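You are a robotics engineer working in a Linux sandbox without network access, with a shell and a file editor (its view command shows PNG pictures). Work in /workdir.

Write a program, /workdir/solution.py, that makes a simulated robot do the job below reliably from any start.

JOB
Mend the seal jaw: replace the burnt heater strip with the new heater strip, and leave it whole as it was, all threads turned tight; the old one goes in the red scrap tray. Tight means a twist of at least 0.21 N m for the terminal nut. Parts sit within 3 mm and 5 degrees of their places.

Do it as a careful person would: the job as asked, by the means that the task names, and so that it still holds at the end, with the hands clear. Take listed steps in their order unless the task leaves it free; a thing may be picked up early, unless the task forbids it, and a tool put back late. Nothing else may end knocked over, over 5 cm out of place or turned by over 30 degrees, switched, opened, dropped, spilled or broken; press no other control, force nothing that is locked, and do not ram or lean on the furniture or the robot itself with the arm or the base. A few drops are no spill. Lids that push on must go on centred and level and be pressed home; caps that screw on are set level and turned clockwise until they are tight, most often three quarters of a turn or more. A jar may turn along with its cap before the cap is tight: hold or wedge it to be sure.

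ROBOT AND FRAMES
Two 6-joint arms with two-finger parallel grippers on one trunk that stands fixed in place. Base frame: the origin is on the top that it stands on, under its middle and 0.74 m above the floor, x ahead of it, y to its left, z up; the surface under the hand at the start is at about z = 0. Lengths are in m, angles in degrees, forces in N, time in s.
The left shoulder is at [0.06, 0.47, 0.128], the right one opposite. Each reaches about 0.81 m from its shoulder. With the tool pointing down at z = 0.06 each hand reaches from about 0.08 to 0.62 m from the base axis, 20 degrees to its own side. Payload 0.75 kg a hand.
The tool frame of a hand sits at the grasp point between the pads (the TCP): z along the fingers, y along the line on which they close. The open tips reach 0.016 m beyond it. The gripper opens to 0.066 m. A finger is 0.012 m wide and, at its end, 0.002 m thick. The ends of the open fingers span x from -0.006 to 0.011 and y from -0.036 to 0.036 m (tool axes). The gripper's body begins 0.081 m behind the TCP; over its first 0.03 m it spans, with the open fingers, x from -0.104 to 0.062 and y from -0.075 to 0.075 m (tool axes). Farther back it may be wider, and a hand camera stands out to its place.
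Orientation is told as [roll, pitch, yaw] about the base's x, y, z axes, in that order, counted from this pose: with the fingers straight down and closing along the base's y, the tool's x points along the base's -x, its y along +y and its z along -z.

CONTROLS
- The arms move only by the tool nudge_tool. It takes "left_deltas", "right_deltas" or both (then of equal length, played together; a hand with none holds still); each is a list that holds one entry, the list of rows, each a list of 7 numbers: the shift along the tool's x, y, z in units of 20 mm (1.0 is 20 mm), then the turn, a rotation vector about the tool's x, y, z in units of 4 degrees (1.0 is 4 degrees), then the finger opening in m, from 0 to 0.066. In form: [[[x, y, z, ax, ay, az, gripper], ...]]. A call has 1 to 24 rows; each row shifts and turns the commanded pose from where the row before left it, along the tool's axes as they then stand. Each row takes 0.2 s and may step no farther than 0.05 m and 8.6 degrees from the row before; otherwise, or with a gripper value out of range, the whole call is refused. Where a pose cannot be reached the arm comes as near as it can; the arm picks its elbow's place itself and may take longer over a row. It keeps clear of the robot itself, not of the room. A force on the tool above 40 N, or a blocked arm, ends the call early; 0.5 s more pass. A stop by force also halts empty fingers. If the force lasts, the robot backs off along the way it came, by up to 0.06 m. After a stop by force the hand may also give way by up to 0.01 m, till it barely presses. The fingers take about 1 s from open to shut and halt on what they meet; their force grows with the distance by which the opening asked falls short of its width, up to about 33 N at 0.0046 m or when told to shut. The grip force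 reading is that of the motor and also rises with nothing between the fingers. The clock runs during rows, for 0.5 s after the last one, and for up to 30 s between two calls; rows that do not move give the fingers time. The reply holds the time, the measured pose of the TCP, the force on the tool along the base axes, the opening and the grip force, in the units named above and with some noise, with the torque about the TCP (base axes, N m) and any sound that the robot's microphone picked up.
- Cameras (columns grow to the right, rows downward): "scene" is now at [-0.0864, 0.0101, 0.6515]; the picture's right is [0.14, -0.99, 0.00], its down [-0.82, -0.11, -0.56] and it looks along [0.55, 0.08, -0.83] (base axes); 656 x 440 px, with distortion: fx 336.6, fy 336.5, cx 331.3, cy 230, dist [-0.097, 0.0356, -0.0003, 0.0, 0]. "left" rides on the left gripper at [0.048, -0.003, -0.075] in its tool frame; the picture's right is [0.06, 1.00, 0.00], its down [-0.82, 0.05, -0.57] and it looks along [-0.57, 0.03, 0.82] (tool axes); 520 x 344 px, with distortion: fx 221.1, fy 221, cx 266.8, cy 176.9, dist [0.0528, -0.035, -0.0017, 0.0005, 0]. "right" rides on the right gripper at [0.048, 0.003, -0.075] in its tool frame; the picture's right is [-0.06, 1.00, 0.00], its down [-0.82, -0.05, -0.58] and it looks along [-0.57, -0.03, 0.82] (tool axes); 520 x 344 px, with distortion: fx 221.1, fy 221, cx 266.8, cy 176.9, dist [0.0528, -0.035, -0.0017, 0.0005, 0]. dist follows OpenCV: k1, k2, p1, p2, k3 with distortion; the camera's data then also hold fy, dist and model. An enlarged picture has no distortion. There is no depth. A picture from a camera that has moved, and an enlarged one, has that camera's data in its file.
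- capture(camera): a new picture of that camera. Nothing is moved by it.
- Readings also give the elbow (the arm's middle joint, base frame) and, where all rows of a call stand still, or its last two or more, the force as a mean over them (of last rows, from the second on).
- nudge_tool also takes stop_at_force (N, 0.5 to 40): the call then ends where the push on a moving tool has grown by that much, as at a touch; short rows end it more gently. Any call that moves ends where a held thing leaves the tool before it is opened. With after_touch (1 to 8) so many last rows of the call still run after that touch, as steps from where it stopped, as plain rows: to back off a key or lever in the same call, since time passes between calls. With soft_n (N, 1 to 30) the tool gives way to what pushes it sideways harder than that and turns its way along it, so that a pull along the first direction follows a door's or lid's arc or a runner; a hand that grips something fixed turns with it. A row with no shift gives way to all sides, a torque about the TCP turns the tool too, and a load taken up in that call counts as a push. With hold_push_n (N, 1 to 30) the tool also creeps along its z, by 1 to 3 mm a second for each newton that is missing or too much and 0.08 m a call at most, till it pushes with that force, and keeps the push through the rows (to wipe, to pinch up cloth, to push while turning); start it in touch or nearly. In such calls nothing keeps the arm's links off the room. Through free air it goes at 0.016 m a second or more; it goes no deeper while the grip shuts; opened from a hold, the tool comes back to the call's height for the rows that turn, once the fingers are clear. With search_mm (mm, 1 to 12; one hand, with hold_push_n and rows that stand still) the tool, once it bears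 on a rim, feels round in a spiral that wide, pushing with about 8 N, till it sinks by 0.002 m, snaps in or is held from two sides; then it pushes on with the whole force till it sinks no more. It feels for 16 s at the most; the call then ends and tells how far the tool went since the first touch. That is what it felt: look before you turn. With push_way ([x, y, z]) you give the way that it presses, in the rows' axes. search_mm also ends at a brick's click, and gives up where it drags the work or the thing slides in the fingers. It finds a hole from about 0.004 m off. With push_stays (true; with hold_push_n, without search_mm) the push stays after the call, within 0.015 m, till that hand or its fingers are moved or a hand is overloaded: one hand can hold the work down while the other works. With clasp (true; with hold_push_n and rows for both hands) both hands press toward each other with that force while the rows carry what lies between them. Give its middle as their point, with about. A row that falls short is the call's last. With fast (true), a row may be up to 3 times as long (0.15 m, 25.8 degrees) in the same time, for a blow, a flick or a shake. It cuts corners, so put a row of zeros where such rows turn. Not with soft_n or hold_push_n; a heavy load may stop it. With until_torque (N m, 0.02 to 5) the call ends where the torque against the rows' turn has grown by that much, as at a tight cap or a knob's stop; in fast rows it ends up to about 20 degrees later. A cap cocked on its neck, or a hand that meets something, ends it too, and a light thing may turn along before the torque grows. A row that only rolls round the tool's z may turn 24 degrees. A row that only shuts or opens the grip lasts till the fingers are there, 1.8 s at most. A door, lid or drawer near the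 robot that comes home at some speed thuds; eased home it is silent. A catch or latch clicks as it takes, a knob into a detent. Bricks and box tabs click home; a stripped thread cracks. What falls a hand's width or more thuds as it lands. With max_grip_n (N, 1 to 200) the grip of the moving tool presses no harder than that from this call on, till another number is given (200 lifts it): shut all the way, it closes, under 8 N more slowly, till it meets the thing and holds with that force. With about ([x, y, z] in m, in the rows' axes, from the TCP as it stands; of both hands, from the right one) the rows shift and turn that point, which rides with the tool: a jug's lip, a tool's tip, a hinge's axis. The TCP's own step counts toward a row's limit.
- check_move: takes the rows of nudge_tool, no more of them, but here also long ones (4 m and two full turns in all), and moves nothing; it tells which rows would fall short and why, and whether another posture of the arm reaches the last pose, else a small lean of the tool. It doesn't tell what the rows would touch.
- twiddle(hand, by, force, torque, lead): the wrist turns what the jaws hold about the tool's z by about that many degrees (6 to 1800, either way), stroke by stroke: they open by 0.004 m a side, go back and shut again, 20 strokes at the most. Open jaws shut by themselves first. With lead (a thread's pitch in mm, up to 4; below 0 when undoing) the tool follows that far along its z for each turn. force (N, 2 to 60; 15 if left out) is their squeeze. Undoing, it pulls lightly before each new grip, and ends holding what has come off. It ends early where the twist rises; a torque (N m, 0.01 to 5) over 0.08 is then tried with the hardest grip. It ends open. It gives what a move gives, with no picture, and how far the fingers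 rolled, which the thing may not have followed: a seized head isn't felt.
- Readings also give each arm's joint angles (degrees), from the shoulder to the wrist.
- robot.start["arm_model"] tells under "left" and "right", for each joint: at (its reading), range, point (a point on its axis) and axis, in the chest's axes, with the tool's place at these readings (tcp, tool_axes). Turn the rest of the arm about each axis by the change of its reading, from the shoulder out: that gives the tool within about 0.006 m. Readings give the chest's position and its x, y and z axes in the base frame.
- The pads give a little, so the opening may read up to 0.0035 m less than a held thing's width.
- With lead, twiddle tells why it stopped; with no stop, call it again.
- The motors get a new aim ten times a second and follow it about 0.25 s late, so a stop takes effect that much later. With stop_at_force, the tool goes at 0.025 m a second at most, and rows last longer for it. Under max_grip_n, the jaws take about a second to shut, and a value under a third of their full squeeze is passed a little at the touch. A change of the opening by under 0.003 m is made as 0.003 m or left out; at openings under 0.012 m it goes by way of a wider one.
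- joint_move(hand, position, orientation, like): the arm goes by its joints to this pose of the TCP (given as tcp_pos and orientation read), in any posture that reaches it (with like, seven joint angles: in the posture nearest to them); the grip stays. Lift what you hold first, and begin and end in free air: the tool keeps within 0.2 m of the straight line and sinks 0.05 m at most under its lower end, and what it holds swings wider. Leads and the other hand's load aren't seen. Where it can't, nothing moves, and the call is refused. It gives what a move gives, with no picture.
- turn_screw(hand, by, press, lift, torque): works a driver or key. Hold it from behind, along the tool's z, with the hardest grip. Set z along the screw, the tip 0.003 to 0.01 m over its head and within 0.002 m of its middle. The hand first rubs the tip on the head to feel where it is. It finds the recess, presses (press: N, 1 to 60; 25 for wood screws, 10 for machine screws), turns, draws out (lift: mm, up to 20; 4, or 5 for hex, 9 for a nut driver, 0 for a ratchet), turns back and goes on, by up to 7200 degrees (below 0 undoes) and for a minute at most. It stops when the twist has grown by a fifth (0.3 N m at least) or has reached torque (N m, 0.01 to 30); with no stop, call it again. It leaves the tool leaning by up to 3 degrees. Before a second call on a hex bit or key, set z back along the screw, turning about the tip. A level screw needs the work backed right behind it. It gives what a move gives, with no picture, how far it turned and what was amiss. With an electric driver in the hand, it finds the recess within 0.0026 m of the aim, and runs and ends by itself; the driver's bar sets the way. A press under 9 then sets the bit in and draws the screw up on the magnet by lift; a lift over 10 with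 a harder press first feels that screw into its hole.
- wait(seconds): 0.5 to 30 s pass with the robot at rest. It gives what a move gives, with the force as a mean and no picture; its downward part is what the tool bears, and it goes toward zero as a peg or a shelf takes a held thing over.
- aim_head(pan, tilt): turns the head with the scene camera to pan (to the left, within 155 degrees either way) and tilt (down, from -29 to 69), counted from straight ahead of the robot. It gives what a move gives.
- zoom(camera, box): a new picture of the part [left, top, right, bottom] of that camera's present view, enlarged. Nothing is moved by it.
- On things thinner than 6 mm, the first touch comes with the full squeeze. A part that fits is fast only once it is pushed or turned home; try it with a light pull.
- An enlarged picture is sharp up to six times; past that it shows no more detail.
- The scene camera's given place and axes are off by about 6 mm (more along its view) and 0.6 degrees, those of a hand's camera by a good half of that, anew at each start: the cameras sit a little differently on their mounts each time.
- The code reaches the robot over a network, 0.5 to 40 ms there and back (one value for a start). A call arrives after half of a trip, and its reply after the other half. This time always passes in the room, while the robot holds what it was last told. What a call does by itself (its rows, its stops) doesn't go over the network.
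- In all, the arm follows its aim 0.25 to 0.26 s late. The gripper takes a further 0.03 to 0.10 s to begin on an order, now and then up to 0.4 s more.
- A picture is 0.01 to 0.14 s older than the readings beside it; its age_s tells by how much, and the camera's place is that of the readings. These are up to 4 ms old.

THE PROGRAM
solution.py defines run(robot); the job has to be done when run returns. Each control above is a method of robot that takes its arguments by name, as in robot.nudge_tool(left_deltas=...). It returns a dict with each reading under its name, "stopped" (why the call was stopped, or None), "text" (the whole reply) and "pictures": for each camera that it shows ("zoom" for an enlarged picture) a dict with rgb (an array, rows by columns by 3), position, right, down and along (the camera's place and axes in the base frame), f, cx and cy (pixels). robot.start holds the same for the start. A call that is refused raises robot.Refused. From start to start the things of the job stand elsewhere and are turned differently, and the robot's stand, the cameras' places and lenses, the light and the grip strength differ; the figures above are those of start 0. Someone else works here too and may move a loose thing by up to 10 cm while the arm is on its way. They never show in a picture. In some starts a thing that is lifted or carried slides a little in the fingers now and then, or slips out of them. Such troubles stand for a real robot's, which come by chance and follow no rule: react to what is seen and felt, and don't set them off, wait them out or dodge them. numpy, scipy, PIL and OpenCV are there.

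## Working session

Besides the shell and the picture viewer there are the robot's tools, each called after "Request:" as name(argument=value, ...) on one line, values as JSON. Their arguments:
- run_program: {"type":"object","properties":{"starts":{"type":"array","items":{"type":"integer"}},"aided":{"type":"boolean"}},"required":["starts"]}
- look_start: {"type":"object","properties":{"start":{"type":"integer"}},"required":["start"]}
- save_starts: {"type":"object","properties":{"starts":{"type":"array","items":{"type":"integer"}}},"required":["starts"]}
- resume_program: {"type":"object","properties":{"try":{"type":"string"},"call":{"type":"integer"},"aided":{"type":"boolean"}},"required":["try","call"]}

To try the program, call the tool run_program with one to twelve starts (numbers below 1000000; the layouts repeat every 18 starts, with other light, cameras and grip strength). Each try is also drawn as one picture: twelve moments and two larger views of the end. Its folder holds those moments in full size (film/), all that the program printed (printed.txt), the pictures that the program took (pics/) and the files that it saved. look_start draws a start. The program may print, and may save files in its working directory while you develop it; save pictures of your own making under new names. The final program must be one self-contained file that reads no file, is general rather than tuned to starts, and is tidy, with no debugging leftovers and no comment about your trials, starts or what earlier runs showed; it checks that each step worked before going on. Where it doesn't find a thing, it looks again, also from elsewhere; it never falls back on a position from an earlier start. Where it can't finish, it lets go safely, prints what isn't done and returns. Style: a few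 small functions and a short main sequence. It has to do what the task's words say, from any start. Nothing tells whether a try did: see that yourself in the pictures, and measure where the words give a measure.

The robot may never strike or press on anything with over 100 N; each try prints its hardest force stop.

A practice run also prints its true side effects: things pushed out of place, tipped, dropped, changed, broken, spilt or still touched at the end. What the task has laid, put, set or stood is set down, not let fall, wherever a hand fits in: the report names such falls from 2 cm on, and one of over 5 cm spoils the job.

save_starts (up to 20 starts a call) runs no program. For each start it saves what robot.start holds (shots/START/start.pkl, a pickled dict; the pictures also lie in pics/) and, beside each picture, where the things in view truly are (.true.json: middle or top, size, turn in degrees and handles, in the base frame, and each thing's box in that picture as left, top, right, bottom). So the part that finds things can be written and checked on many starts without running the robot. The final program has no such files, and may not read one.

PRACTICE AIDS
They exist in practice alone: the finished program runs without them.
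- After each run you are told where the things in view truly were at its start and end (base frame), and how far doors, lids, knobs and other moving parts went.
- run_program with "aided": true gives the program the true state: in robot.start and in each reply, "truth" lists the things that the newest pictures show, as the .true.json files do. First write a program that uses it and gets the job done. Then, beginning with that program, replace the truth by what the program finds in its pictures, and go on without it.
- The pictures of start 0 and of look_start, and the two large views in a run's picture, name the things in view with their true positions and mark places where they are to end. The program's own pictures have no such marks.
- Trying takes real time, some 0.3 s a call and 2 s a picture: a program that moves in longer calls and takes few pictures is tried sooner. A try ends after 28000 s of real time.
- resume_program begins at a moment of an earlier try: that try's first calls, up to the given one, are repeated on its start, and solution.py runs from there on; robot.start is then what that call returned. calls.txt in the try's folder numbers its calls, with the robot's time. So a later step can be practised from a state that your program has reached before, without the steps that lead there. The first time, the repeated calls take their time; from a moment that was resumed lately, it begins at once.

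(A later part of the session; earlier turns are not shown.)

```bash
cd /workdir/dev && cat arm.py
```

```text
# ---------------------------------------------------------------- an arm with its camera

DOWN = pose(turn=(0, 180, 0))
JOINTS, WRIST = [0, 1, 3, 4, 5, 6], (0, 0, -200)
DOUBT = spread(0.8, 0.7, 0.7, 2, 2, 3, 0.5, 0.5, 9, 9, 3, 1.2, 1.2, 0.6)


def rolled(T, by):
    """Hand poses from T on that turn the last joint, counterclockwise as seen from above, and pause."""
    n = int(abs(by) / 23.9) + 1
    return [T @ pose(turn=(0, 0, -by * min(k / n, 1))) for k in range(n + 2)]


class Trouble(Exception):
    """A step did not work."""


class Arm:
    """Moves in spite of joint friction, and learns from sightings how far its readings are off."""

    def __init__(self, robot, side):
        self.robot, self.side, self.sign = robot, side, 1 if side == "left" else -1
        model, chest = robot.start["arm_model"][side], np.array(robot.start["chest position"])
        self.rest, self.range = np.array(model["at"])[JOINTS], np.array(model["range"])[JOINTS]
        self.axes = unit(np.array(model["axis"])[JOINTS])
        self.points = (np.array(model["point"])[JOINTS] + chest) * 1000
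        self.zero = pose((np.array(model["tcp"]) + chest) * 1000)
        self.zero[:3, :3] = Rotation.from_matrix(np.array(model["tool_axes"]).T).as_matrix()
        self.lag = np.array([[-0.12, -2.0, -0.8, 0.0, -0.1, -0.18], [0.12, -0.4, 0.0, 0.28, 0.25, 0.18]])
        self.error, self.doubt, self.offset, self.lessons = np.zeros(14), DOUBT, np.zeros(3), {}
        self.note(robot.start)
        self.sent, self.grip = self.read, 66.0
        self.load, self.held = None, None
        self.lens = View(robot.start["pictures"][side])
        self.mount = inv(self.read) @ self.lens.told

    def chain(self, q):
        """The tool's pose at these joint angles, its Jacobian, and the weight on shoulder and elbow."""
        T, axes, points = np.eye(4), [], []
        for axis, point, angle in zip(self.axes, self.points, q - self.rest):
            axes.append(T[:3, :3] @ axis)
            points.append(carry(T, point))
            T = T @ pose(point, axis * angle) @ pose(-point)
        T = T @ self.zero
        J = np.c_[np.cross(axes, T[:3, 3] - points) * np.pi / 180, axes].T
        return T, J, J[2, 1:3] / 8

    def true(self, q):
        """The tool's true pose at these readings, and how it depends on the errors.

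        The errors are six joint offsets, two sags, a shift of the arm's foot and one of its tool.
        """
        load = self.chain(q)[2]
        T, J, _ = self.chain(q + self.error[:6] + np.r_[0, self.error[6:8] * load, 0, 0, 0])
        T = pose(self.error[8:11]) @ T @ pose(self.error[11:])
        return T, np.c_[J, J[:, 1:3] * load, np.eye(6, 3), np.eye(6, 3) @ T[:3, :3]]

    def solve(self, goal, q, model):
        """The joint angles near q at which the model gives this pose; None if there are none."""
        for _ in range(25):
            T, J = model(q)[:2]
            step = np.linalg.lstsq(J[:, :6], gap(T, goal), rcond=1e-6)[0]
            q = q + step * min(1, 15 / (abs(step).max() + 1e-9))
            if abs(step).max() < 0.005:
                return q
        return None

    def room(self, wrist):
        """The margin with which the wrist can be at these points: not stretched, folded or swung toward the mast."""
        out = wrist - self.offset - self.points[1]
        swing = out @ (0.975, 0.22 * self.sign, 0)
        return np.min([594 - norm(out, axis=-1), norm(out[..., :2], axis=-1) - 178, swing - 6], axis=0)

    @property
    def tool(self):
        return self.true(self.q)[0]

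    def note(self, reply):
        self.reply, self.opening = reply, reply[self.side + "_opening"] * 1000
        turn = Rotation.from_euler("xyz", reply[self.side + "_orientation"], degrees=True)
        self.read = pose(np.array(reply[self.side + "_tcp_pos"]) * 1000, turn.as_rotvec(degrees=True)) @ DOWN
        q = np.array(reply[self.side + "_joint angles"])[JOINTS]
        exact = self.solve(self.read, q, self.chain)
        self.q = q if exact is None else exact

    def send(self, aims, **options):
        """Commands poses and finger openings, one a row; tells whether all rows ran."""
        for k in range(0, len(aims), 24):
            rows = []
            for aim in aims[k:k + 24]:
                aim, self.grip = (self.sent, aim) if np.isscalar(aim) else (aim, self.grip)
                step, self.sent = inv(self.sent) @ aim, aim
                rows.append(np.r_[step[:3, 3] / 20, turn_of(step) / 4, self.grip / 1000].round(7).tolist())
            self.note(self.robot.nudge_tool(**{self.side + "_deltas": [rows]}, **options))
            stopped = self.reply["stopped"] or "out of reach" in self.reply["text"]
            if stopped:
                DEBUG_STOP(self)
                self.regain()
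            if self.load and self.grip == 0 and self.opening < 0.7 * self.load.width:
                part, self.load = self.load, None
                part.place, part.seated = None, False
                raise Trouble(f"the {part.name} is not in the fingers")
            if stopped:
                return False
        return True

    def aim(self, q, way=0.0):
        """The pose to command so that the joints, moving that way (-1 to 1 each), come to rest at q."""
        lag = self.lag * [1, 0.3 + 0.7 * abs(self.chain(q)[2][0]), 1, 1, 1, 1]
        return self.chain(q + lag.mean(0) + way * (lag[1] - lag[0]) / 2)[0]

    def regain(self):
        """After a move that the robot ended by itself, makes the commanded pose a known one again."""
        self.sent = self.aim(self.q)
        angles = Rotation.from_matrix((self.sent @ DOWN)[:3, :3]).as_euler("xyz", degrees=True)
        try:
            self.note(self.robot.joint_move(hand=self.side, position=(self.sent[:3, 3] / 1000).tolist(),
                                            orientation=angles.tolist(), like=self.reply[self.side + "_joint angles"]))
        except self.robot.Refused:
            note("regain refused")
            self.sent = self.read

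    def line(self, start, goal, step, ease):
        """Poses along a straight line, turning the way that keeps the last joint in its range."""
        shift = goal[:3, 3] - start[:3, 3]
        yaw = np.diff([(yaw_of(T) + 60 * self.sign + 180) % 360 for T in (start, goal)])[0]
        lean = gap(pose(turn=(0, 0, yaw)) @ start, goal)[3:]
        n = int(max(norm(shift) / step, (abs(yaw) + norm(lean)) / 6.5)) + 1
        parts = list(np.arange(1, n) / n) + [1 - 0.3 / n] * ease + [1]
        self.drift(norm(shift) / 100 + abs(yaw) / 90)
        return [shifted(shifted(start, np.r_[shift, 0, 0, yaw] * k), np.r_[0, 0, 0, lean] * k) for k in parts]

    def move(self, *goals, step=30, free=True, push=0):
        """Goes straight through true poses, each joint told to lead by its friction; returns what is missing."""
        q, aims = self.q, []
        bend = np.r_[0, -0.105 * push * self.chain(q)[2], 0, 0, 0]
        for start, goal in zip((self.tool,) + goals, goals):
            first = q
            for via in self.line(start, goal, step, goal is goals[-1]):
                before, q = q, self.solve(via, q, self.true)
                if q is None:
                    raise Trouble("a place is out of reach")
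                way = np.tanh((q - before) / (norm(q - before) + 1e-9) * norm(q - first) / 0.06)
                aims.append(self.aim(q + bend, way))
        if not self.send(aims + aims[-1:] + [self.aim(q + bend)]):
            raise Trouble(f"the {self.side} arm was stopped on its way")
        if free:
            short = 0.25 * np.clip(q - self.q, -0.6, 0.6) * (abs(way) > 0.8)
            self.lag = self.lag + short * np.where([way < 0, way > 0], 1, 0.4)
        return gap(self.tool, goals[-1])

    def drift(self, amount):
        """The errors are less well known after the posture has changed."""
        self.doubt = self.doubt + spread(*[0.2] * 6, *[0] * 5, 0.3, 0.3, 0.1) * amount

    def settle(self, goal, within=0.7):
        for _ in range(4):
            miss = gap(self.tool, goal)
            if norm(miss[:2]) < within and abs(miss[2]) < 1.5 * within and norm(miss[3:]) < within:
                break
            self.move(goal)

    def picture(self, box=None):
        reply = self.robot.zoom(camera=self.side, box=box) if box else self.robot.capture(camera=self.side)
        return View(next(iter(reply["pictures"].values())))

    def pictures(self, *points):
        """The hand camera's whole view, and enlarged ones round those of the points that it shows."""
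        views, size = [self.picture()], np.array(self.lens.rgb.shape[1::-1])
        for point in carry(inv(self.tool @ self.mount), points):
            if self.lens.shows(point, 12):
                half = np.clip(45 * self.lens.f[0] / norm(point), 45, 110) * np.array([1.2, 0.8])
                middle = np.clip(self.lens.pixels(point), half, size - half)
                views.append(self.picture(np.r_[middle - half, middle + half].astype(int).tolist()))
        return views

    def calibrate(self):
        """Finds where the camera sits on the hand from where it sees the fingertips."""
        views = [self.picture(), self.picture([150, 90, 380, 242])]
        hand = inv(self.mount)
        x, share, _ = fit(views, [(fingers(self.opening, "finger"), hand)], [], hand, spread(3, 3, 3, 0.3, 0.3, 0.3))
        note("calibrate", self.side, x, share)
        if share > 0.7:
            self.mount = inv(hand @ pose(x[:3], x[3:]))
        return share > 0.7

    def match(self, views, sought, others, pivot, doubt):
        """Fits things, given in the base frame, to pictures of the hand's camera."""
        to_camera = inv(self.tool @ self.mount)
        others = others + [(fingers(self.opening), self.tool)]
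        seen = [[(shape, to_camera @ T) for shape, T in group] for group in (sought, others)]
        x, share, left = fit(views, *seen, to_camera @ pivot, doubt)
        DEBUG(self, "fit", views, seen, to_camera @ pivot, x, share, left)
        return x, share, left

    def sight(self, views, sought, others, near, loose=np.zeros((6, 6)), least=SEEN):
        """Corrects the arm's errors by a look at things whose own place has the doubt loose.

        Returns the motion that corrects their place, or None if they are not seen there.
        """
        tool, H = self.true(self.q)
        H = np.block([[np.eye(3), np.cross(near - tool[:3, 3], np.eye(3)).T * -np.pi / 180],
                      [np.zeros((3, 3)), np.eye(3)]]) @ -H
        doubt = H @ self.doubt @ H.T + loose + spread(0.2, 0.2, 0.3, 0.3, 0.3, 0.1)
        x, share, left = self.match(views, sought, others, pose(near), doubt)
        if share < least:
            return None
        gain, own = self.doubt @ H.T @ inv(doubt), loose @ inv(doubt) @ x
        self.error = self.error + gain @ x
        self.doubt = self.doubt - gain @ (doubt - left) @ gain.T
        self.offset = carry(self.tool, WRIST) - carry(self.read, WRIST)
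        return pose(near + own[:3], own[3:]) @ pose(-near)
```

```bash
cd /workdir/dev && sed -n 1,380p job.py
```

```text
# ---------------------------------------------------------------- the things on the bench

STUD, TIP, CARRY = 100, 74, 88
PITCH, TURNS, STROKE, TIGHT = 1.0, 6, 165, 0.36
TABLE = ground(350, 550, 0, 5) + (300, 0, 0)


class Thing:
    """A thing with its believed place, None while that is unknown; a part also has a seat and a way to be held."""

    def __init__(self, name, shape, width=0, hold=0, seat=(0, 0, 0), seated=True):
        self.name, self.shape, self.width, self.hold, self.seat = name, shape, width, hold, pose(seat)
        self.round, self.seated, self.place = seat[1] != 0, seated, None
        self.rim, self.opening = 10 if shape is COVER else TIP - seat[2], min(width + 16, 66)
        self.undone, self.fast, self.taken = 0, False, False

    def turn(self, by):
        self.undone, self.place = self.undone + by, raised(self.place, by * PITCH / 360)


class Bench:
    def __init__(self, robot):
        self.robot, self.arms = robot, [Arm(robot, side) for side in ("left", "right")]
        self.jaw, self.tray = Thing("jaw", BASE), Thing("scrap tray", TRAY, seated=False)
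        self.burnt = Thing("burnt strip", BURNT, 14, 16, (0, 0, 36))
        self.new = Thing("new strip", STRIP, 14, 16, (0, 0, 36), seated=False)
        self.stack = [Thing("cover", COVER, 19.4, 28, (0, 0, 36)), Thing("frame", FRAME, 44, 17, (0, 0, 46))]
        for name, shape, width, z in (("bush", BUSH, 17.6, 54), ("nut", NUT, 29.7, 66)):
            self.stack += [Thing(f"{end} {name}", shape, width, 18, (0, y, z)) for end, y in (("right", -STUD), ("left", STUD))]
        self.things = [self.jaw, self.tray, self.burnt, self.new] + self.stack
        self.clutter, self.head = np.zeros(TABLE.shape[:2], np.uint8), pose()

    def shapes(self, *but):
        for arm in self.arms:
            if arm.load and not arm.load.seated:
                arm.load.place = arm.tool @ arm.held
        return [(t.shape, t.place) for t in self.things if t.place is not None and t not in but]

    def seat(self, part):
        return raised(self.jaw.place @ part.seat, part.undone * PITCH / 360)

    def on_jaw(self, place):
        return place is None or (abs((inv(self.jaw.place) @ place)[:3, 3]) < (32, 130, TIP + 3)).all()


# ---------------------------------------------------------------- choosing grips and places

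def hand_pose(at, yaw):
    return pose(at, (0, 0, yaw)) @ DOWN


def grips(arm, part):
    """Hand poses in the part's frame that close across its middle, the most upright first."""
    leans = [(0, a) for a in range(8 if part.round else 1)] + [(-a * arm.sign, 0) for a in (4, 8, 12, 16, 20, -6, -12)]
    return [pose((0, 0, part.hold - 16 + norm(lean) / 12), (*lean, 0)) @ hand_pose((0, 0, 16), -90 * arm.sign)
            for lean in leans]


def facing(arm, part, place):
    """The same place of a symmetric part, counted so that the hand's camera is on the arm's own side."""
    yaw = yaw_of(place)
    wanted = 0 if part.round else (yaw - 30 * arm.sign + 90) % 180 - 90 + 30 * arm.sign
    return place @ pose(turn=(0, 0, wanted - yaw))


def wrists(arm, part, grip, place):
    """Where the wrist is while the part lies at that place, and while it is carried over it."""
    low = carry(facing(arm, part, place) @ grip, WRIST)
    return np.array([low, low + (0, 0, CARRY - place[2, 3])])


def choose_grip(bench, part, *places):
    """The arm and the most upright grip that serve all these places, with a margin if possible; or None."""
    ways = []
    for arm in bench.arms:
        for k, grip in enumerate(grips(arm, part)):
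            room = min(arm.room(wrists(arm, part, grip, T)).min() for T in places)
            ways += [(k - min(room, 8) / 3 - (room + arm.sign * part.seat[1, 3]) / 1000, arm, grip)] * int(room > 0)
    return min(ways, key=lambda way: way[0])[1:] if ways else None


def way_to(bench, part, place):
    way = choose_grip(bench, part, place)
    if not way:
        raise Trouble(f"the {part.name} or its goal is out of reach")
    return way


def clearance(bench, part, arm, grip):
    """How far other things stay from the hand and its open fingers at a part on the table."""
    points = np.vstack([carry(T, edge_points(shape)) for shape, T in bench.shapes(part)])
    x, y, z = carry(inv(facing(arm, part, part.place) @ grip), points).T
    up = 16 - z
    tips = np.max([abs(x - 4) - 5 - 0.3 * up, abs(y) - part.opening / 2 - 1.5 - 0.43 * up, -up], axis=0)
    body = np.max([abs(x + 12) - 92, abs(y) - 75, 95 - up], axis=0)
    return np.inf if bench.on_jaw(part.place) else min(tips.min(), body.min())


def odd_grip(bench, part):
    """An arm and a grip, turned or off the middle if need be, for a part that lies far off or close to others."""
    ways = []
    for arm, step in product(bench.arms, range(-4, 5)):
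        for k, grip in enumerate(grips(arm, part)):
            grip = (pose(turn=(0, 0, 15 * step)) if part.round else pose((0, 15 * step, 0))) @ grip
            room = min(arm.room(wrists(arm, part, grip, part.place)).min(), 8)
            if room > 0:
                ways.append((k + 2 * abs(step) - room / 3 - 4 * min(clearance(bench, part, arm, grip), 4), arm, grip))
    return min(ways, key=lambda way: way[0])[1:] if ways else None


def stamp(image, shape, place, origin=TABLE[0, 0], margin=0):
    """Marks a thing's footprint on a map of the table."""
    cells = (carry(place, edge_points(shape)) - origin)[:, 1::-1] / 5
    footprint = cv2.convexHull(cells.round().astype(np.int32))
    cv2.polylines(image, [footprint], True, 1, 1 + 2 * margin // 5)
    return cv2.fillConvexPoly(image, footprint, 1)


def free_spot(bench, part, *ways):
    """A free place on the table, near the part's seat, that these arms reach well; long parts get first choice."""
    taken, spots = bench.clutter | (abs(TABLE - (345, 0, 0)) > (300, 545, 1)).any(-1), []
    before = (FRAME, COVER) if part.round else (FRAME,) if part.shape is COVER else ()
    for thing in bench.things:
        if thing is bench.jaw or thing is not part and not bench.on_jaw(thing.place):
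            stamp(taken, thing.shape, thing.place, margin=0 if thing.width else 10)
        elif thing.shape in before and not thing.taken:
            stamp(taken, thing.shape, free_spot(bench, thing, way_to(bench, thing, thing.place)))
    apart = 5 * cv2.distanceTransform(1 - taken, cv2.DIST_L2, 5)
    wish = carry(bench.jaw.place, (0, 2 * part.seat[1, 3], 0))
    for yaw in (0,) if part.round else (0, -30, 30, -60, 60, 90):
        turn = pose(turn=(0, 0, yaw))
        free = cv2.erode(apart, stamp(np.zeros((53, 53), np.uint8), part.shape, turn, (-130, -130, 0)))
        room = np.min([arm.room(TABLE[:, :, None] + wrists(arm, part, grip, turn)).min(-1) for arm, grip in ways], axis=0)
        cost = norm(TABLE - wish, axis=-1) + abs(yaw) - 5 * np.minimum(room, 100) - 30 * np.minimum(free, 30)
        cost[(free < 12) | (room < 8)] = np.inf
        spots.append((cost.min(), pose(TABLE.reshape(-1, 3)[cost.argmin()]) @ turn))
    cost, spot = min(spots, key=lambda pair: pair[0])
    if np.isinf(cost):
        raise Trouble(f"there is no room to lay down the {part.name}")
    return spot


# ---------------------------------------------------------------- getting about

def safe_height(arm):
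    """The height of the grasp point at which the fingers and what they hold pass over the jaw."""
    if not arm.load:
        return CARRY + 28
    return CARRY + arm.tool[2, 3] - carry(arm.tool @ arm.held, edge_points(arm.load.shape))[:, 2].min()


def travel(arm, goal):
    """Up to a safe height, over, and down to the goal; the hand goes sideways near the robot, not far ahead."""
    top = max(safe_height(arm), min(arm.tool[2, 3], goal[2, 3]))
    first, last = (raised(T, max(top - T[2, 3], 0)) for T in (arm.tool, goal))
    far, ahead = max(first, last, key=lambda T: T[0, 3]), abs(gap(first, last)[0])
    corners = [shifted(far, (-k * ahead, 0, 0)) for k in (0.8, 0.4) if abs(gap(first, last)[:2]).min() > 60]
    corners = [T for T in corners if arm.room(carry(T, WRIST)) > 10]
    arm.move(*[first][:int(top > arm.tool[2, 3] + 3)], *corners[:1], *[last][:int(top > goal[2, 3] + 3)], goal)


def withdraw(arm):
    aside = hand_pose((250, 360 * arm.sign, 250), 0)
    if norm(gap(arm.tool, aside)) > 40:
        travel(arm, aside)


def hover(bench, arm, goal, opening):
    """Brings one open hand to the goal, with the other one out of its way."""
    withdraw(bench.arms[arm is bench.arms[0]])
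    arm.grip = opening
    travel(arm, goal)


# ---------------------------------------------------------------- looking with the head

def overview(bench, pan):
    """A picture of the head's camera, with both arms out of the way."""
    for arm in bench.arms:
        withdraw(arm)
    bench.robot.aim_head(pan=pan, tilt=58)
    view = View(bench.robot.capture(camera="scene")["pictures"]["scene"])
    view.told = view.told @ bench.head
    return view


def confirm(bench, view, sought, others, guess, depth):
    """Fits things near a guessed place to the head's picture, enlarged; returns the share found and their place."""
    sought = [(shape, guess @ T) for shape, T in sought]
    points = np.vstack([carry(T, edge_points(shape)) for shape, T in sought])
    if view.shows(points).mean() < 0.7 or len(outline(view, sought, others)[0]) < 0.5 * len(outline(view, sought, [])[0]):
        return 0, None
    at = view.pixels(points)
    margin = 22 + 0.25 * np.ptp(at, axis=0).max()
    frame = np.clip([at.min(0) - margin, at.max(0) + margin], 0, view.rgb.shape[1::-1]).astype(int).ravel().tolist()
    close = View(bench.robot.zoom(camera="scene", box=frame)["pictures"]["zoom"])
    ray = np.r_[unit(inv(guess)[:3, 3]), 0, 0, 0]
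    x, share, left = fit([close], sought, others, guess, spread(5, 5, 0.3, 0.5, 0.5, 2.5) + depth ** 2 * np.outer(ray, ray))
    DEBUG(None, "scene", [close], [sought, others], guess, x, share, left)
    return share, flat(view.told @ guess @ pose(x[:3], x[3:]))


def hunt(bench, view, sought, others, yaws, depth):
    """The place on the table at which the head's picture shows the sought things, or None."""
    best = SEEN, None
    for guess in scan(view, sought, others, inv(view.told) @ pose((280, 0, 0)), 480, yaws)[:6]:
        if best[0] < CLEAR:
            best = max(best, confirm(bench, view, sought, others, guess, depth), key=lambda pair: pair[0])
    return best[1]


def find_jaw(bench):
    """Finds the jaw, and from its apparent size how far off the head's camera is along its view."""
    parts = [t for t in bench.things if t.seated]
    for pan in (0, 30, -30):
        view = overview(bench, pan)
        place = hunt(bench, view, [(t.shape, t.seat) for t in parts], [], range(-90, 90, 5), 15)
        if place is not None:
            back = -place[2, 3] / view.told[2, 2]
            bench.head, bench.jaw.place = pose((0, 0, back)), shifted(place, back * view.told[:3, 2])
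            note("jaw", back, bench.jaw.place[:3, 3], yaw_of(place))
            for part in parts:
                part.place = bench.seat(part)
            return
    raise Trouble("the jaw is not to be seen")


def spot(bench, view, thing):
    """Looks for a loose thing where it was, then all over the table; tells whether it was found."""
    eye, sought = inv(view.told), [(BUSH_FROM_AFAR if thing.shape is BUSH else thing.shape, pose())]
    others = [(shape, eye @ T) for shape, T in bench.shapes(thing)]
    if thing.place is not None and confirm(bench, view, sought, others, eye @ thing.place, 3)[0] > SEEN:
        return True
    place = hunt(bench, view, sought, others, (0,) if thing.round else range(-90, 90, 5), 3)
    note("spot", thing.name, None if place is None else (place[:3, 3], yaw_of(place)))
    if place is not None:
        thing.place = raised(place, -place[2, 3])
    return place is not None


def survey(bench):
    """Finds all loose things anew, turning the head where one is missing."""
    if bench.jaw.place is None:
        find_jaw(bench)
    missing = [t for t in bench.things if not t.seated]
    for pan in (0, 30, -30):
        view = overview(bench, pan)
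        missing = [thing for thing in missing if not spot(bench, view, thing)]
        if pan == 0:
            ahead = view
        if not missing:
            break
    map_clutter(bench, ahead)
    for thing in missing:
        if thing.place is None and not thing.taken:
            raise Trouble(f"the {thing.name} is not to be seen")


def map_clutter(bench, view):
    """Marks, with a margin, where the picture shows something else than the bare table or the known things."""
    eye = inv(view.told)
    points = carry(eye, TABLE)
    image = top_view(view, points, [(shape, eye @ T) for shape, T in bench.shapes()])
    image = np.nan_to_num(image - np.nanmedian(image, axis=(0, 1)))
    odd = (image[..., 0] < -0.8) | (norm(image[..., 1:], axis=-1) > 0.09)
    odd |= ~view.shows(points.reshape(-1, 3)).reshape(odd.shape)
    odd = cv2.erode(odd.astype(np.uint8), np.ones((5, 5)))
    bench.clutter = cv2.dilate(odd, cv2.getStructuringElement(cv2.MORPH_ELLIPSE, (13, 13)))


# ---------------------------------------------------------------- looking with a hand

def marks(thing, place):
    """The points of a thing that tell most about its place."""
    return carry(place, [(0, y, 8) for y in ((0,) if thing.round else (-90, 0, 90))])


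def see_jaw(bench, arm, part, views=None):
    """Corrects the arm's errors by a look at the jaw round the part's seat; an empty hand remembers them."""
    seat, fixed = bench.seat(part), [t for t in bench.things if t.seated]
    views = views or arm.pictures(*marks(part, seat))
    seen = arm.sight(views, [(t.shape, t.place) for t in fixed], bench.shapes(*fixed), seat[:3, 3]) is not None
    if seen and not arm.load:
        arm.lessons[part.seat[1, 3]] = arm.error, arm.doubt
    return seen


def see_loose(bench, arm, thing, slack):
    """Looks at a thing that lies within slack (mm) of its believed place, and corrects that place."""
    loose = spread(slack, slack, 0.3, 1.5, 1.5, 0.01 if thing.round else slack / 3)
    views = arm.pictures(*marks(thing, thing.place))
    motion = arm.sight(views, [(thing.shape, thing.place)], bench.shapes(thing), thing.place[:3, 3], loose,
                       SEEN if bench.on_jaw(thing.place) or thing is bench.tray else CLEAR)
    if motion is not None:
        thing.place = shifted(thing.place, gap(thing.place, motion @ thing.place) * (1, 1, 0, 0, 0, 1))
    return motion is not None


def see_held(bench, arm):
    """Corrects the held part's pose in the hand by a look at it."""
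    part = arm.load
    views, others = arm.pictures(*marks(part, arm.tool @ arm.held)), bench.shapes(part)
    snug = spread(0.2, 1, 1, *((0.5, 0.2, 0.01) if part.round else (1, 0.2, 0.4)))
    near, far = (arm.match(views, [(part.shape, part.place)], others, part.place, doubt)
                 for doubt in (snug, snug + spread(0, 4, 3, 5, 0, 0)))
    x, share, _ = far if far[1] > near[1] + 0.04 else near
    if share > SEEN:
        arm.held = arm.held @ pose(x[:3], x[3:])
    return share > SEEN


def see_seated(bench, arm, part):
    """Measures where on the jaw a part has come to lie."""
    views = arm.pictures(*marks(part, part.place))
    see_jaw(bench, arm, part, views)
    doubt = spread(1, 1.5, 0.3, 0.1, 0.1, 0.01 if part.round else 0.5)
    x, share, _ = arm.match(views, [(part.shape, part.place)], bench.shapes(part), part.place, doubt)
    part.place = part.place @ pose(x[:3], x[3:])
    return share > SEEN and norm(x) < 4


def search_jaw(bench, part):
    """Looks with a hand whether a lost part lies on the jaw: on its seat, or with one end or both hung up."""
    arm, grip = way_to(bench, part, bench.seat(part))
    seat = facing(arm, part, bench.seat(part))
    hover(bench, arm, raised(seat @ grip, TIP + 30 - seat[2, 3]), 66)
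    part.place = raised(seat, part.rim / 2)
    views = arm.pictures(*marks(part, part.place))
    see_jaw(bench, arm, part, views)
    part.place, tilt, share = None, np.degrees(part.rim / (2 * STUD)), SEEN
    for up, end in [(0, 0), (1, 0)] + [(0.5, -1), (0.5, 1)] * (not part.round):
        rest = seat @ pose((0, 0, up * part.rim), (end * tilt, 0, 0))
        x, found, _ = arm.match(views, [(part.shape, rest)], bench.shapes(part), rest, spread(4, 3, 3, 2, 2, 2))
        if found > share:
            share, part.place = found + 0.03, rest @ pose(x[:3], x[3:])
    if part.place is None:
        raise Trouble(f"the {part.name} is lost")
    note("found on jaw", gap(seat, part.place))
    if norm(gap(seat, part.place)[:4]) < 2.5 and part.shape is not COVER:
        part.seated, part.place = True, seat


# ---------------------------------------------------------------- the nuts

def holds(arm):
    """Pulls lightly; tells whether the nut in the fingers is on its thread."""
    before = arm.tool
    if arm.move(raised(before, 11), free=False)[2] < 6:
        note("pull free", gap(before, arm.tool))
        return False
    note("pull", gap(before, arm.tool))
    arm.move(before, free=False)
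    note("back", gap(before, arm.tool))
    return True


def stroke(arm, nut, way, **options):
    """Grips the nut afresh and turns it one stroke (way 1 undoes); tells whether the stroke ran to its end."""
    back = rolled(raised(arm.sent, way * PITCH * STROKE / 360), -way * STROKE)
    if not arm.send([nut.width + 12] + back + [0], max_grip_n=200 if way > 0 else 18):
        raise Trouble(f"the hand cannot turn round the {nut.name}")
    start = arm.tool
    whole = arm.send(back[-3::-1], **options)
    nut.turn(gap(start, arm.tool)[5])
    arm.held[2, 3] = (inv(arm.tool) @ nut.place)[2, 3]
    note("stroke", round(nut.undone), round(arm.opening, 1), gap(nut.place, arm.tool)[:3], arm.reply[arm.side + "_wrist_torque"][2])
    return whole


def unscrew(arm, nut):
    """Turns the nut off its stud and keeps hold of it."""
    if arm.sign > 0:
        arm.send(rolled(arm.sent, STROKE))
    for _ in range(360 * (TURNS + 3) // STROKE):
        if not stroke(arm, nut, 1):
            break
        if nut.undone > 360 * (TURNS - 0.4) and not holds(arm):
            nut.undone, nut.seated = 360 * TURNS, False
            arm.move(raised(arm.tool, 10), free=False)
            if arm.sign > 0:
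```

```bash
cd /workdir/dev && sed -n 380,720p job.py; cat main.py; cat inject.py; cat devlog.py; cat dbg.py
```

```text
            if arm.sign > 0:
                arm.send(rolled(arm.sent, -STROKE))
            return
    raise Trouble(f"the {nut.name} does not come off")


def twist(arm):
    """Turns the hand a little clockwise and returns the torque against that."""
    arm.send([arm.sent @ pose(turn=(0, 0, 4))] * 3)
    return arm.reply[arm.side + "_wrist_torque"][2]


def tighten(arm, nut, goal):
    """Turns the nut in small steps with the hardest grip; returns the greatest torque beyond the wrist's friction."""
    arm.send([nut.width + 12])
    arm.settle(goal)
    friction, most = max(twist(arm), 0.03), 0
    arm.send([0], max_grip_n=200)
    for _ in range(20):
        most = max(most, twist(arm) - friction)
        note("twist", friction, arm.reply[arm.side + "_wrist_torque"][2], arm.q[5], arm.opening)
        if most > TIGHT:
            break
    return most


def screw_on(arm, nut, goal):
    """Starts the held nut on its thread, runs it down and tightens it."""
    for _ in range(3):
        arm.settle(raised(goal, 7), 0.6)
        feel_down(arm, goal)
        arm.send(rolled(arm.sent, -STROKE))
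        if holds(arm):
            break
        arm.send(rolled(arm.sent, STROKE))
    else:
        raise Trouble(f"the {nut.name} does not take its thread")
    nut.seated, nut.place = True, goal @ arm.held
    nut.turn(-STROKE)
    for _ in range(360 * (TURNS + 2) // STROKE):
        if not stroke(arm, nut, -1, until_torque=0.15):
            goal = nut.place @ inv(arm.held)
            torque = tighten(arm, nut, goal)
            if torque > 0.8 * TIGHT:
                nut.fast = nut.undone < 300
                print(f"{nut.name}: {torque:.2f} N m")
                return
            arm.send([nut.width + 12])
            arm.settle(goal @ pose(turn=(0, 0, STROKE)))
    raise Trouble(f"the {nut.name} does not get tight")


# ---------------------------------------------------------------- taking and setting down

def approach(bench, arm, part, grip):
    """Brings the open fingers round the part, looking at it on the way down."""
    part.place = facing(arm, part, part.place)
    hover(bench, arm, raised(part.place @ grip, 45), part.opening)
    for height, slack in ((16, 7), (0, 1)):
        if not (see_jaw(bench, arm, part) if part.seated else see_loose(bench, arm, part, slack)):
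            arm.doubt = arm.doubt + DOUBT * (0.5 if part.seated else 0.1)
            part.place = part.place if part.seated else None
            raise Trouble(f"the {part.name} is not where it was")
        arm.grip = part.opening - np.clip(4 - 2 * clearance(bench, part, arm, grip), 0, 10)
        arm.move(raised(part.place @ grip, height))
    arm.settle(part.place @ grip)
    for depth in (4, 5, 6) if part.hold == 16 else ():
        miss = arm.move(raised(part.place @ grip, -depth), free=False)
        arm.send([arm.aim(arm.q)] * 2)
        note("touch", -miss[2] - depth, gap(part.place @ grip, arm.tool))
        if gap(part.place @ grip, arm.tool)[2] < 2.2:
            break


def ends(arm):
    """The heights of the held part's two ends."""
    return carry(arm.tool @ arm.held, [(0, -STUD, 0), (0, STUD, 0)])[:, 2]


def draw_off(bench, arm):
    """Raises a long part along the studs in short steps, keeping it level and easing toward an end that drags."""
    held, hole = arm.held, pose((0, STUD * np.sign(-np.diff(ends(arm))[0]), 5))
    start, ease = flat(arm.tool @ held @ hole) @ inv(hole), 0
    for _ in range(14):
        pivot = turn_of(inv(held) @ arm.held)[0]
        goal = start @ pose((0, ease, min(ends(arm).max(), CARRY) + 8 - start[2, 3]), (-pivot, 0, 0))
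        arm.move(goal @ inv(held), step=4, free=False)
        see_held(bench, arm)
        note("   draw", ends(arm), round(pivot, 1), ease, gap(goal @ inv(held), arm.tool))
        if ends(arm).min() > TIP + 1:
            return
        ease = np.clip(ease - 1.2 * np.clip(np.fix(np.diff(ends(arm))[0] / 4.5), -1, 1), -3, 3)


def lift(bench, arm):
    """Lifts the gripped part to a safe height; lets go of it if it is stuck."""
    part = arm.load
    if not part.round and part.shape is not COVER and bench.on_jaw(arm.tool @ arm.held):
        draw_off(bench, arm)
    miss = arm.move(raised(arm.tool, max(min(safe_height(arm) - arm.tool[2, 3], 90), 1)), step=12, free=False)
    note("lift", miss, arm.opening)
    if miss[2] > 12 or ends(arm).min() < TIP - 4 * part.round:
        release(arm, None)
        raise Trouble(f"the {part.name} is stuck")


def take(bench, arm, part, grip):
    """Grips the part, frees it from the jaw if it is there, and lifts it."""
    approach(bench, arm, part, grip)
    arm.load, part.fast, part.taken = part, False, True
    arm.held = pose((inv(arm.tool) @ part.place @ grip)[:3, 3] * (1, 0, 1)) @ inv(grip)
    if part.seated and part.shape is NUT:
        unscrew(arm, part)
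    else:
        part.seated = False
        t0 = arm.tool
        arm.send([0], max_grip_n=200)
        note("shut", part.name, arm.opening, arm.held[:3, 3], gap(t0, arm.tool)[:3])
    lift(bench, arm)


def rake(bench, part):
    """Draws a part that lies too near the robot away from it with the fingertips."""
    arm = bench.arms[int(part.place[1, 3] < 0)]
    place = facing(arm, part, flat(raised(part.place, -part.place[2, 3])))
    edge, lack = edge_points(part.shape)[:, 0].min(), 12 - arm.room(place[:3, 3] + (0, 0, 216))
    for lean in range(8, 41, 4):
        behind, ahead = (pose((edge + x, 0, 0), (0, a, 0)) @ hand_pose((0, 0, 16), 0) for x, a in ((-22, lean), (lack, 8)))
        if arm.room(carry(place @ behind, WRIST)) > 10 and min(clearance(bench, part, arm, T) for T in (behind, ahead)) > 5:
            hover(bench, arm, raised(place @ behind, 30), 12 if part.round else 66)
            arm.move(place @ behind, place @ ahead, raised(place @ ahead, 40), step=8, free=False)
            note("raked", lean, lack, truth(part.name.split()[-1]))
            return


def bring_near(bench, part, target):
    """The arm and grip that take the part to the target; where there are none, it is first laid elsewhere."""
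    way = choose_grip(bench, part, part.place, target)
    if way and clearance(bench, part, *way) > 2:
        return way
    first, way = odd_grip(bench, part), way_to(bench, part, target)
    if not first:
        rake(bench, part)
        raise Trouble(f"the {part.name} lay out of reach")
    note("hand over", part.name, first[0].side, first[1][:3, 3], turn_of(first[1] @ DOWN), clearance(bench, part, *first))
    place = free_spot(bench, part, first, way)
    take(bench, first[0], part, first[1])
    lay_down(bench, first[0], place)
    return way


def fetch(bench, part, target):
    """Takes the part with an arm that can bring it to the target; returns that arm."""
    if part.place is None:
        search_jaw(bench, part)
    arm, grip = bring_near(bench, part, target)
    note("fetch", part.name, arm.side, turn_of(grip @ DOWN))
    take(bench, arm, part, grip)
    return arm


def release(arm, place):
    """Opens the fingers and rises clear of the part."""
    part, arm.load = arm.load, None
    part.place = place
    arm.send([part.opening])
    arm.move(raised(arm.tool, 36))


def lay_down(bench, arm, place=None):
    """Sets the held part down at a place, or else on a free spot."""
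    part = arm.load
    place = facing(arm, part, free_spot(bench, part, (arm, inv(arm.held))) if place is None else place)
    travel(arm, raised(place @ inv(arm.held), 25))
    see_held(bench, arm)
    miss = arm.move(raised(place @ inv(arm.held), -3), step=8, free=False)
    note("down", part.name, place[:3, 3], yaw_of(place), miss, arm.opening)
    if miss[2] < -8:
        stamp(bench.clutter, part.shape, place)
        raise Trouble(f"something lies where the {part.name} was to go")
    release(arm, place)
    if not see_loose(bench, arm, part, 2):
        raise Trouble(f"the {part.name} is not seen where it was laid")


def feel_down(arm, goal):
    """Lowers the held part to a hand pose; where it rests on a rim, pushes, then lets the robot feel for the hole."""
    if arm.move(raised(goal, -1.5), step=3, free=False)[2] < -3:
        note("   straight", gap(goal, arm.tool))
        arm.move(goal, free=False, push=3)
    note("   feel", gap(goal, arm.tool))
    if arm.tool[2, 3] - goal[2, 3] > 1.5 and arm.load.shape is not COVER:
        if arm.send([arm.sent], hold_push_n=6, search_mm=5):
            arm.regain()
        note("   search", gap(goal, arm.tool))
    return arm.tool[2, 3] - goal[2, 3] < 1.5


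def line_up(bench, arm):
    """Brings the held part over its seat and looks at both; returns the seat as the hand faces it."""
    part = arm.load
    seat = facing(arm, part, bench.seat(part))
    arm.error, arm.doubt = arm.lessons.get(part.seat[1, 3], (arm.error, arm.doubt))
    travel(arm, raised(seat @ inv(arm.held), CARRY - seat[2, 3]))
    if part.shape is NUT and arm.sign > 0:
        arm.send(rolled(arm.sent, STROKE))
        seat = seat @ pose(turn=(0, 0, STROKE))
    if not see_held(bench, arm):
        raise Trouble(f"the {part.name} is not seen in the fingers")
    if part.shape is COVER:
        arm.move(raised(seat @ inv(arm.held), part.rim + 8))
    if not see_jaw(bench, arm, part) and part.seat[1, 3] not in arm.lessons:
        raise Trouble("the jaw is not seen")
    note("held", arm.held[:3, 3], turn_of(arm.held @ DOWN))
    return seat


def lower(bench, arm, seat):
    """Lowers the held part past the rim and then home; tells whether it went there and stayed level."""
    part, goal = arm.load, seat @ inv(arm.held)
    arm.settle(raised(goal, part.rim + 4), 0.6)
    note("above", gap(raised(goal, part.rim + 4), arm.tool))
    for height in (part.rim - 5, 1):
        if not feel_down(arm, raised(goal, height)):
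            return False
        if not part.round and see_held(bench, arm) and np.ptp(ends(arm)) > 6:
            note("   hung", ends(arm))
            return False
    return True


def fit_on(bench, arm):
    """Puts the held part on its seat and checks it there."""
    part, seat = arm.load, line_up(bench, arm)
    if part.shape is NUT:
        screw_on(arm, part, seat @ inv(arm.held))
        return release(arm, part.place)
    for again in (True, True, False):
        if lower(bench, arm, seat):
            break
        lift(bench, arm)
        if not again:
            bench.stack[0].fast &= part.shape is not FRAME
            raise Trouble(f"the {part.name} does not go down on its seat")
        seat = line_up(bench, arm)
    release(arm, seat)
    part.seated = part.shape is not COVER
    if not (see_jaw(bench, arm, part) if part.seated else see_seated(bench, arm, part)):
        part.seated, part.place = False, None
        raise Trouble(f"the {part.name} is not seen on its seat")
    note("seated", gap(seat, part.place))
    part.seated, part.fast = True, (abs(gap(seat, part.place)[:2]) < (0.9, 1.2)).all()


# ---------------------------------------------------------------- the steps of the job

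def prepare(bench):
    for arm in bench.arms:
        arm.regain()
        withdraw(arm)
        for lower in (0, 60, 50):
            arm.move(raised(arm.tool, -lower))
            if arm.calibrate():
                break


def lay_ready(bench, part):
    if part.place is not None:
        bring_near(bench, part, bench.seat(part))


def take_off(bench, part):
    if bench.on_jaw(part.place):
        lay_down(bench, fetch(bench, part, bench.seat(part)))


def scrap(bench, part):
    bed = raised(bench.tray.place, 4)
    if part.place is None or (abs(carry(inv(bed) @ part.place, edge_points(part.shape))).max(0) > (51, 136, 14)).any():
        arm = fetch(bench, part, bed)
        travel(arm, raised(facing(arm, part, bed) @ inv(arm.held), 70))
        if not see_loose(bench, arm, bench.tray, 7):
            raise Trouble("the scrap tray is not where it was")
        lay_down(bench, arm, raised(bench.tray.place, 4))


def look_over(bench):
    survey(bench)
    scrap(bench, bench.burnt)


def put_on(bench, part):
    if part.shape is FRAME and not bench.stack[0].fast and not bench.on_jaw(part.place):
        put_on(bench, bench.stack[0])
    for _ in range(3):
        if not part.fast:
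            fit_on(bench, fetch(bench, part, bench.seat(part)))
    if part.shape is NUT and not part.fast:
        raise Trouble(f"the {part.name} binds before it is down")


def clear_hands(bench):
    """Lays down whatever is held, and takes the open hands out of the way."""
    for arm in bench.arms:
        if arm.load and arm.load.seated:
            release(arm, arm.load.place)
        elif arm.load:
            lift(bench, arm)
            lay_down(bench, arm)
        if arm.grip < 1:
            arm.send([min(arm.opening + 16, 66)])
        withdraw(arm)


def persist(bench, step, *part):
    """Does a step; after a mishap it clears the hands, looks round and tries again."""
    for attempt in range(7):
        try:
            if attempt:
                clear_hands(bench)
                survey(bench)
            step(bench, *part)
            checkpoint(bench, step.__name__ + " " + "".join(p.name for p in part))
            return True
        except (Trouble, bench.robot.Refused) as trouble:
            note("TROUBLE", SPY.calls, trouble)
            print(f"Mishap: {trouble}.")
    return False


def steps(bench):
    """What is to be done, in order: words, step and the part it concerns."""
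    return [("check the hands' cameras", prepare), ("find the things", survey),
            ("bring the new strip within reach", lay_ready, bench.new),
            *[(f"take off the {bench.stack[k].name}", take_off, bench.stack[k]) for k in (5, 3, 4, 2, 1, 0)],
            ("put the burnt strip in the scrap tray", scrap, bench.burnt),
            *[(f"put on the {part.name}", put_on, part) for part in [bench.new] + bench.stack],
            ("check that the burnt strip is still in the tray", look_over)]


def run(robot):
    robot = SPY.setup(robot)
    bench = Bench(robot)
    to_do = steps(bench)
    while to_do and persist(bench, *to_do[0][1:]):
        to_do.pop(0)
    persist(bench, clear_hands)
    print("Not done: " + "; ".join(step[0] for step in to_do) if to_do else "The seal jaw is mended.")
    DEBUG_END()
_send,_run=Arm.send,run
DROP=dict(rng=None,left=None,count={})
def send(self,aims,**o):
    part=self.load
    if not part or part.seated or self.grip!=0 or o:
        if not part and o.get('max_grip_n') is None: pass
        return _send(self,aims,**o)
    if DROP.get('held') is not DROP.get('take'):
        DROP['held']=DROP['take']; rng=DROP['rng']; n=DROP['count'][part.name]=DROP['count'].get(part.name,0)
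        DROP['left']=(rng.uniform(8,65) if rng.random()<0.6 else rng.uniform(65,330)) if rng.random()<CHANCE/(1+n) else 1e9
    last=self.sent
    for k,aim in enumerate(aims):
        if np.isscalar(aim): break
        DROP['left']-=norm(aim[:3,3]-last[:3,3]); last=aim
        if DROP['left']<0:
            DROP['left']=1e9; DROP['count'][part.name]+=1
            _send(self,aims[:k+1]); was=self.tool@self.held
            self.load=None; _send(self,[part.width+5,self.sent,self.sent]); self.load=part
            self.picture(); SPY.capture(camera='scene')
            note('DROP',SPY.calls,part.name,'at',was[:3,3].round(),'now',truth(part.name.split()[0 if 'strip' in part.name else -1]))
            return _send(self,[0])
    return _send(self,aims,**o)
Arm.send=send
_take=take
def take(*a):
    DROP['take']=object(); return _take(*a)
CHANCE=0.5
def run(robot):
    DROP['rng']=np.random.default_rng(int(abs(robot.start['left_tcp_pos'][0]+robot.start['left_ft_force'][1])*1e5)); _run(robot)
import pickle, time, os
LOG=[]; COST={}; PRINT=False
def DEBUG(arm,tag,views,seen,pivot,x,share,left):
    M=pivot@pose(x[:3],x[3:])@inv(pivot)
    names='+'.join(NAMES.get(id(s),'?') for s,T in seen[0])[:24]
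    k=SPY.calls
    note(f'  [{k}] t={SPY.time} {names} share {share:.2f} x',x,'sd',np.sqrt(np.diag(left)))
    LOG.append(dict(tag=tag,call=k,side=arm and arm.side,views=[dict(v.__dict__,rgb=v.rgb.astype(np.uint8),tones=None) for v in views],
        seen=[[(NAMES.get(id(s),'?'),T) for s,T in g] for g in seen],M=M,pivot=pivot,x=x,share=share,left=left,
        q=arm and arm.q,mount=arm and arm.mount,tool=arm and arm.tool,opening=arm and arm.opening))
    sheet([overlay(v,[(s,M@T) for s,T in seen[0]],seen[1],1,f'{k} {names} {share:.2f}') for v in views],f'fit{k:04d}_{len(LOG)%10}.jpg',len(views))
def note(*a):
    with open('notes.txt','a') as f: print(*a,file=f)
def DEBUG_STOP(arm):
    note('!!',SPY.calls,said(arm.reply))
    if arm.load and 'left the tool' in arm.reply['text']:
        was=arm.tool@arm.held; arm.picture(); SPY.wait(seconds=1); arm.picture(); SPY.capture(camera='scene')
        note('SLIP',arm.load.name,'from',arm.load.place[:3,3],'at',was[:3,3],'now',truth(arm.load.name.split()[-1]))
MOVES=[]
def DEBUG_MOVE(arm,q0,before,q,cmd,free): MOVES.append(dict(call=SPY.calls,side=arm.side,q0=q0,before=before,goal=q,cmd=cmd,got=arm.q,free=free,load=arm.load and arm.load.name))
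def dump(**kw):
    pickle.dump(dict(log=LOG,moves=MOVES,**kw),open('log.pkl','wb'))
    print('cost',{k:(v[0],round(v[1]),round(v[2])) for k,v in COST.items()},'real',round(time.time()-SPY.t0))
def truth(*names):
    return [(t['name'],t['centre'],t['yaw'],t['tilt']) for t in SPY.truth or [] if any(n in t['name'] for n in names) and 'centre' in t]
def said(r): return [l for l in r['text'].split('\n') if not l.startswith(('left_','right_','chest','head'))]
NAMES={id(v):k for k,v in globals().items() if k.isupper() and isinstance(v,list) and v and isinstance(v[0],Solid)}
class Spy:
    def setup(self,robot):
        self.robot=robot; self.start=robot.start; self.Refused=robot.Refused; self.calls=0; self.time=robot.start.get('time',0); self.truth=robot.start.get('truth'); self.t0=time.time()
        return self
    def __getattr__(self,name):
        f=getattr(self.__dict__['robot'],name)
        def g(**kw):
            t=time.time(); r=f(**kw); self.calls+=1
            c=COST.setdefault(name,[0,0,0]); c[0]+=1; c[1]+=time.time()-t; c[2]+=r.get('time',self.time)-self.time
            self.time=r.get('time',self.time); self.truth=r.get('truth') or self.truth
            return r
        return g
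SPY=Spy()
def checkpoint(bench,label):
    """Saves the program's state so that a later run can go on from this call."""
    st=dict(calls=SPY.calls,label=label,arms=[{k:v for k,v in a.__dict__.items() if k not in('robot','lens','reply','load')} for a in bench.arms], loads=[a.load and a.load.name for a in bench.arms],
            lens=[a.lens.__dict__ for a in bench.arms],
            things={n:{k:v for k,v in t.__dict__.items() if k in('place','seated','undone','fast','taken')} for n,t in ((t.name,t) for t in bench.things)},clutter=bench.clutter,head=bench.head)
    pickle.dump(st,open(f'state{SPY.calls}.pkl','wb')); note('==',SPY.calls,f't={SPY.time}',label,truth(label.split()[-1])); print('==',SPY.calls,f't={SPY.time}',label) if PRINT else 0
def restore(path):
    st=pickle.load(open(path,'rb')); SPY.calls=st['calls']; arms=[]
    for d,l in zip(st['arms'],st['lens']):
        a=Arm.__new__(Arm); a.__dict__.update(d); a.robot=SPY; a.reply=SPY.start; a.lens=View.__new__(View); a.lens.__dict__.update(l); arms.append(a)
    bench=Bench.__new__(Bench); A=globals()['Arm']; it=iter(arms); globals()['Arm']=lambda r,s: next(it); bench.__init__(SPY); globals()['Arm']=A
    bench.T=T={t.name:t for t in bench.things}; bench.clutter=st['clutter']; bench.head=st.get('head',pose())
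    for n,d in st['things'].items(): T[n].__dict__.update(d)
    for a,n in zip(arms,st.get('loads',[None,None])): a.load=n and T[n]
    return bench
def DEBUG_END(): dump()
def overlay(view, sought, others, scale=2, extra=None):
    im=cv2.resize(view.rgb.astype(np.uint8),None,fx=scale,fy=scale,interpolation=cv2.INTER_CUBIC)
    points, across, step, weight = outline(view, sought, others)
    if len(points):
        here=view.pixels(points); g=max(1,PLAY*view.f[0]/np.median(points[:,2])); off,clear=edge_offsets(view,here,across,step,2.5*g)
        for p,o,c in zip(here,off,clear):
            col=(0,255,0) if abs(o)<1.5*g and c>0.3 else (255,0,255)
            q=(p+0.5)*scale-0.5
            cv2.circle(im,(int(round(q[0]*8)),int(round(q[1]*8))),8,col,-1,cv2.LINE_AA,3)
    if extra: cv2.putText(im,extra,(4,18),0,0.6,(255,255,0),2)
    return im
def sheet(ims,out,cols=3):
    h=max(i.shape[0] for i in ims); w=max(i.shape[1] for i in ims)
    W=np.zeros((h*((len(ims)+cols-1)//cols),w*cols,3),np.uint8)
    for k,i in enumerate(ims): W[h*(k//cols):h*(k//cols)+i.shape[0],w*(k%cols):w*(k%cols)+i.shape[1]]=i
    cv2.imwrite(out,W[:,:,::-1])
np.set_printoptions(precision=2,suppress=True,linewidth=200)
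def loadpic(path):
    import json
    d=json.load(open(path.replace('.png','.json'))); d['rgb']=cv2.imread(path)[:,:,::-1].copy(); return d
```

```bash
cd /workdir/runs; ls | tr '\n' ' '; echo; grep -H "^SLIP" */notes.txt | cut -c1-260; echo; grep -l "left the tool" */calls.txt */printed.txt 2>/dev/null | tr '\n' ' '; grep -H "Mishap" 033*/printed.txt
```

```text
002_start1 003_start1 004_start4 005_start4 005_start7 006_start4 007_start4 008_start4 009_start4 010_start4 011_start4 012_start4 013_start4 014_start4 015_start4 016_start4 017_start4 018_start4 019_start0 019_start5 020_start0 020_start1 020_start12 020_start15 020_start2 020_start9 021_start0 021_start1 021_start12 021_start15 021_start2 021_start9 022_start0 022_start1 022_start12 022_start15 022_start2 022_start9 023_start9 024_start15 025_start0 025_start1 025_start11 025_start12 025_start14 025_start15 025_start16 025_start3 025_start4 025_start6 025_start7 025_start9 026_start16 027_start16 028_start0 028_start12 028_start15 028_start16 028_start3 028_start4 029_start12 029_start3 030_start18 030_start19 030_start20 030_start23 030_start25 030_start26 030_start27 030_start28 030_start29 030_start31 030_start32 030_start35 031_start28 032_start28 033_start100 033_start101 033_start102 033_start103 033_start104 033_start105 034_start28 035_start108 035_start110 035_start111 035_start113 035_start115 035_start121 
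025_start15/notes.txt:SLIP left nut from [302.96  50.76  71.93] at [303.8   48.94  89.69] now [('terminal nut', [0.3, 0.05, 0.079], 91.0, 0), ('terminal nut', [0.3, -0.15, 0.073], -90.0, 0)]
025_start16/notes.txt:SLIP burnt strip from [ 250.09 -100.73   36.  ] at [ 249.99 -101.78   96.5 ] now [('new heater strip', [0.301, -0.313, 0.005], -173.0, 0), ('burnt heater strip', [0.244, -0.101, 0.062], -86.0, 13)]
027_start16/notes.txt:SLIP burnt strip from [ 250.09 -100.73   36.  ] at [250.23 -99.6   65.09] now [('new heater strip', [0.301, -0.313, 0.005], -173.0, 0), ('burnt heater strip', [0.249, -0.099, 0.041], -90.0, 0)]
028_start3/notes.txt:SLIP left nut from [205.14   0.73  72.39] at [203.79   0.13  84.1 ] now [('terminal nut', [0.2, 0.0, 0.079], 59.0, 0), ('terminal nut', [0.2, -0.2, 0.073], -90.0, 0)]
030_start23/notes.txt:SLIP new strip from [ 207.67 -284.98    0.  ] at [ 207.66 -282.93   43.52] now [('new heater strip', [0.208, -0.281, 0.005], -167.0, 0), ('burnt heater strip', [0.36, 0.332, 0.009], -89.0, 0)]
030_start27/notes.txt:SLIP frame from [ 292.31 -100.39   81.81] at [ 329.77 -303.15   89.62] now [('clamp frame', [0.394, -0.262, 0.013], -102.0, 176)]
035_start108/notes.txt:SLIP right nut from [153.07 -47.87  72.  ] at [129.32 -45.43  74.57] now [('terminal nut', [0.13, 0.328, 0.008], -60.0, 0), ('terminal nut', [0.15, -0.05, 0.079], -30.0, 0)]
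035_start111/notes.txt:SLIP frame from [204.53 -92.56  77.47] at [205.15 -92.22  88.21] now [('clamp frame', [0.2, -0.1, 0.05], -90.0, 0)]
035_start111/notes.txt:SLIP cover from [204.95 -93.08  36.  ] at [205.31 -92.11  82.79] now [('seal cover', [0.202, -0.1, 0.047], -90.0, 0)]
035_start111/notes.txt:SLIP new strip from [ 218.92 -284.88    0.  ] at [ 219.27 -284.1    77.97] now [('new heater strip', [0.221, -0.299, 0.011], 44.0, 90), ('burnt heater strip', [0.309, 0.183, 0.009], -89.0, 0)]
035_start115/notes.txt:SLIP burnt strip from [401.26 280.23  74.91] at [200.2  250.84  48.5 ] now [('new heater strip', [0.282, -0.257, 0.005], -158.0, 0), ('burnt heater strip', [0.206, 0.251, 0.005], -150.0, 0)]

033_start100/printed.txt:Mishap: the cover is not in the fingers.
033_start103/printed.txt:Mishap: there is no room to lay down the cover.
033_start103/printed.txt:Mishap: there is no room to lay down the cover.
033_start103/printed.txt:Mishap: there is no room to lay down the cover.
033_start103/printed.txt:Mishap: there is no room to lay down the cover.
033_start103/printed.txt:Mishap: there is no room to lay down the cover.
033_start103/printed.txt:Mishap: there is no room to lay down the cover.
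033_start103/printed.txt:Mishap: there is no room to lay down the cover.
033_start103/printed.txt:Mishap: there is no room to lay down the cover.
033_start103/printed.txt:Mishap: there is no room to lay down the cover.
033_start103/printed.txt:Mishap: there is no room to lay down the cover.
033_start103/printed.txt:Mishap: there is no room to lay down the cover.
033_start103/printed.txt:Mishap: there is no room to lay down the cover.
033_start103/printed.txt:Mishap: there is no room to lay down the cover.
033_start103/printed.txt:Mishap: there is no room to lay down the cover.
```

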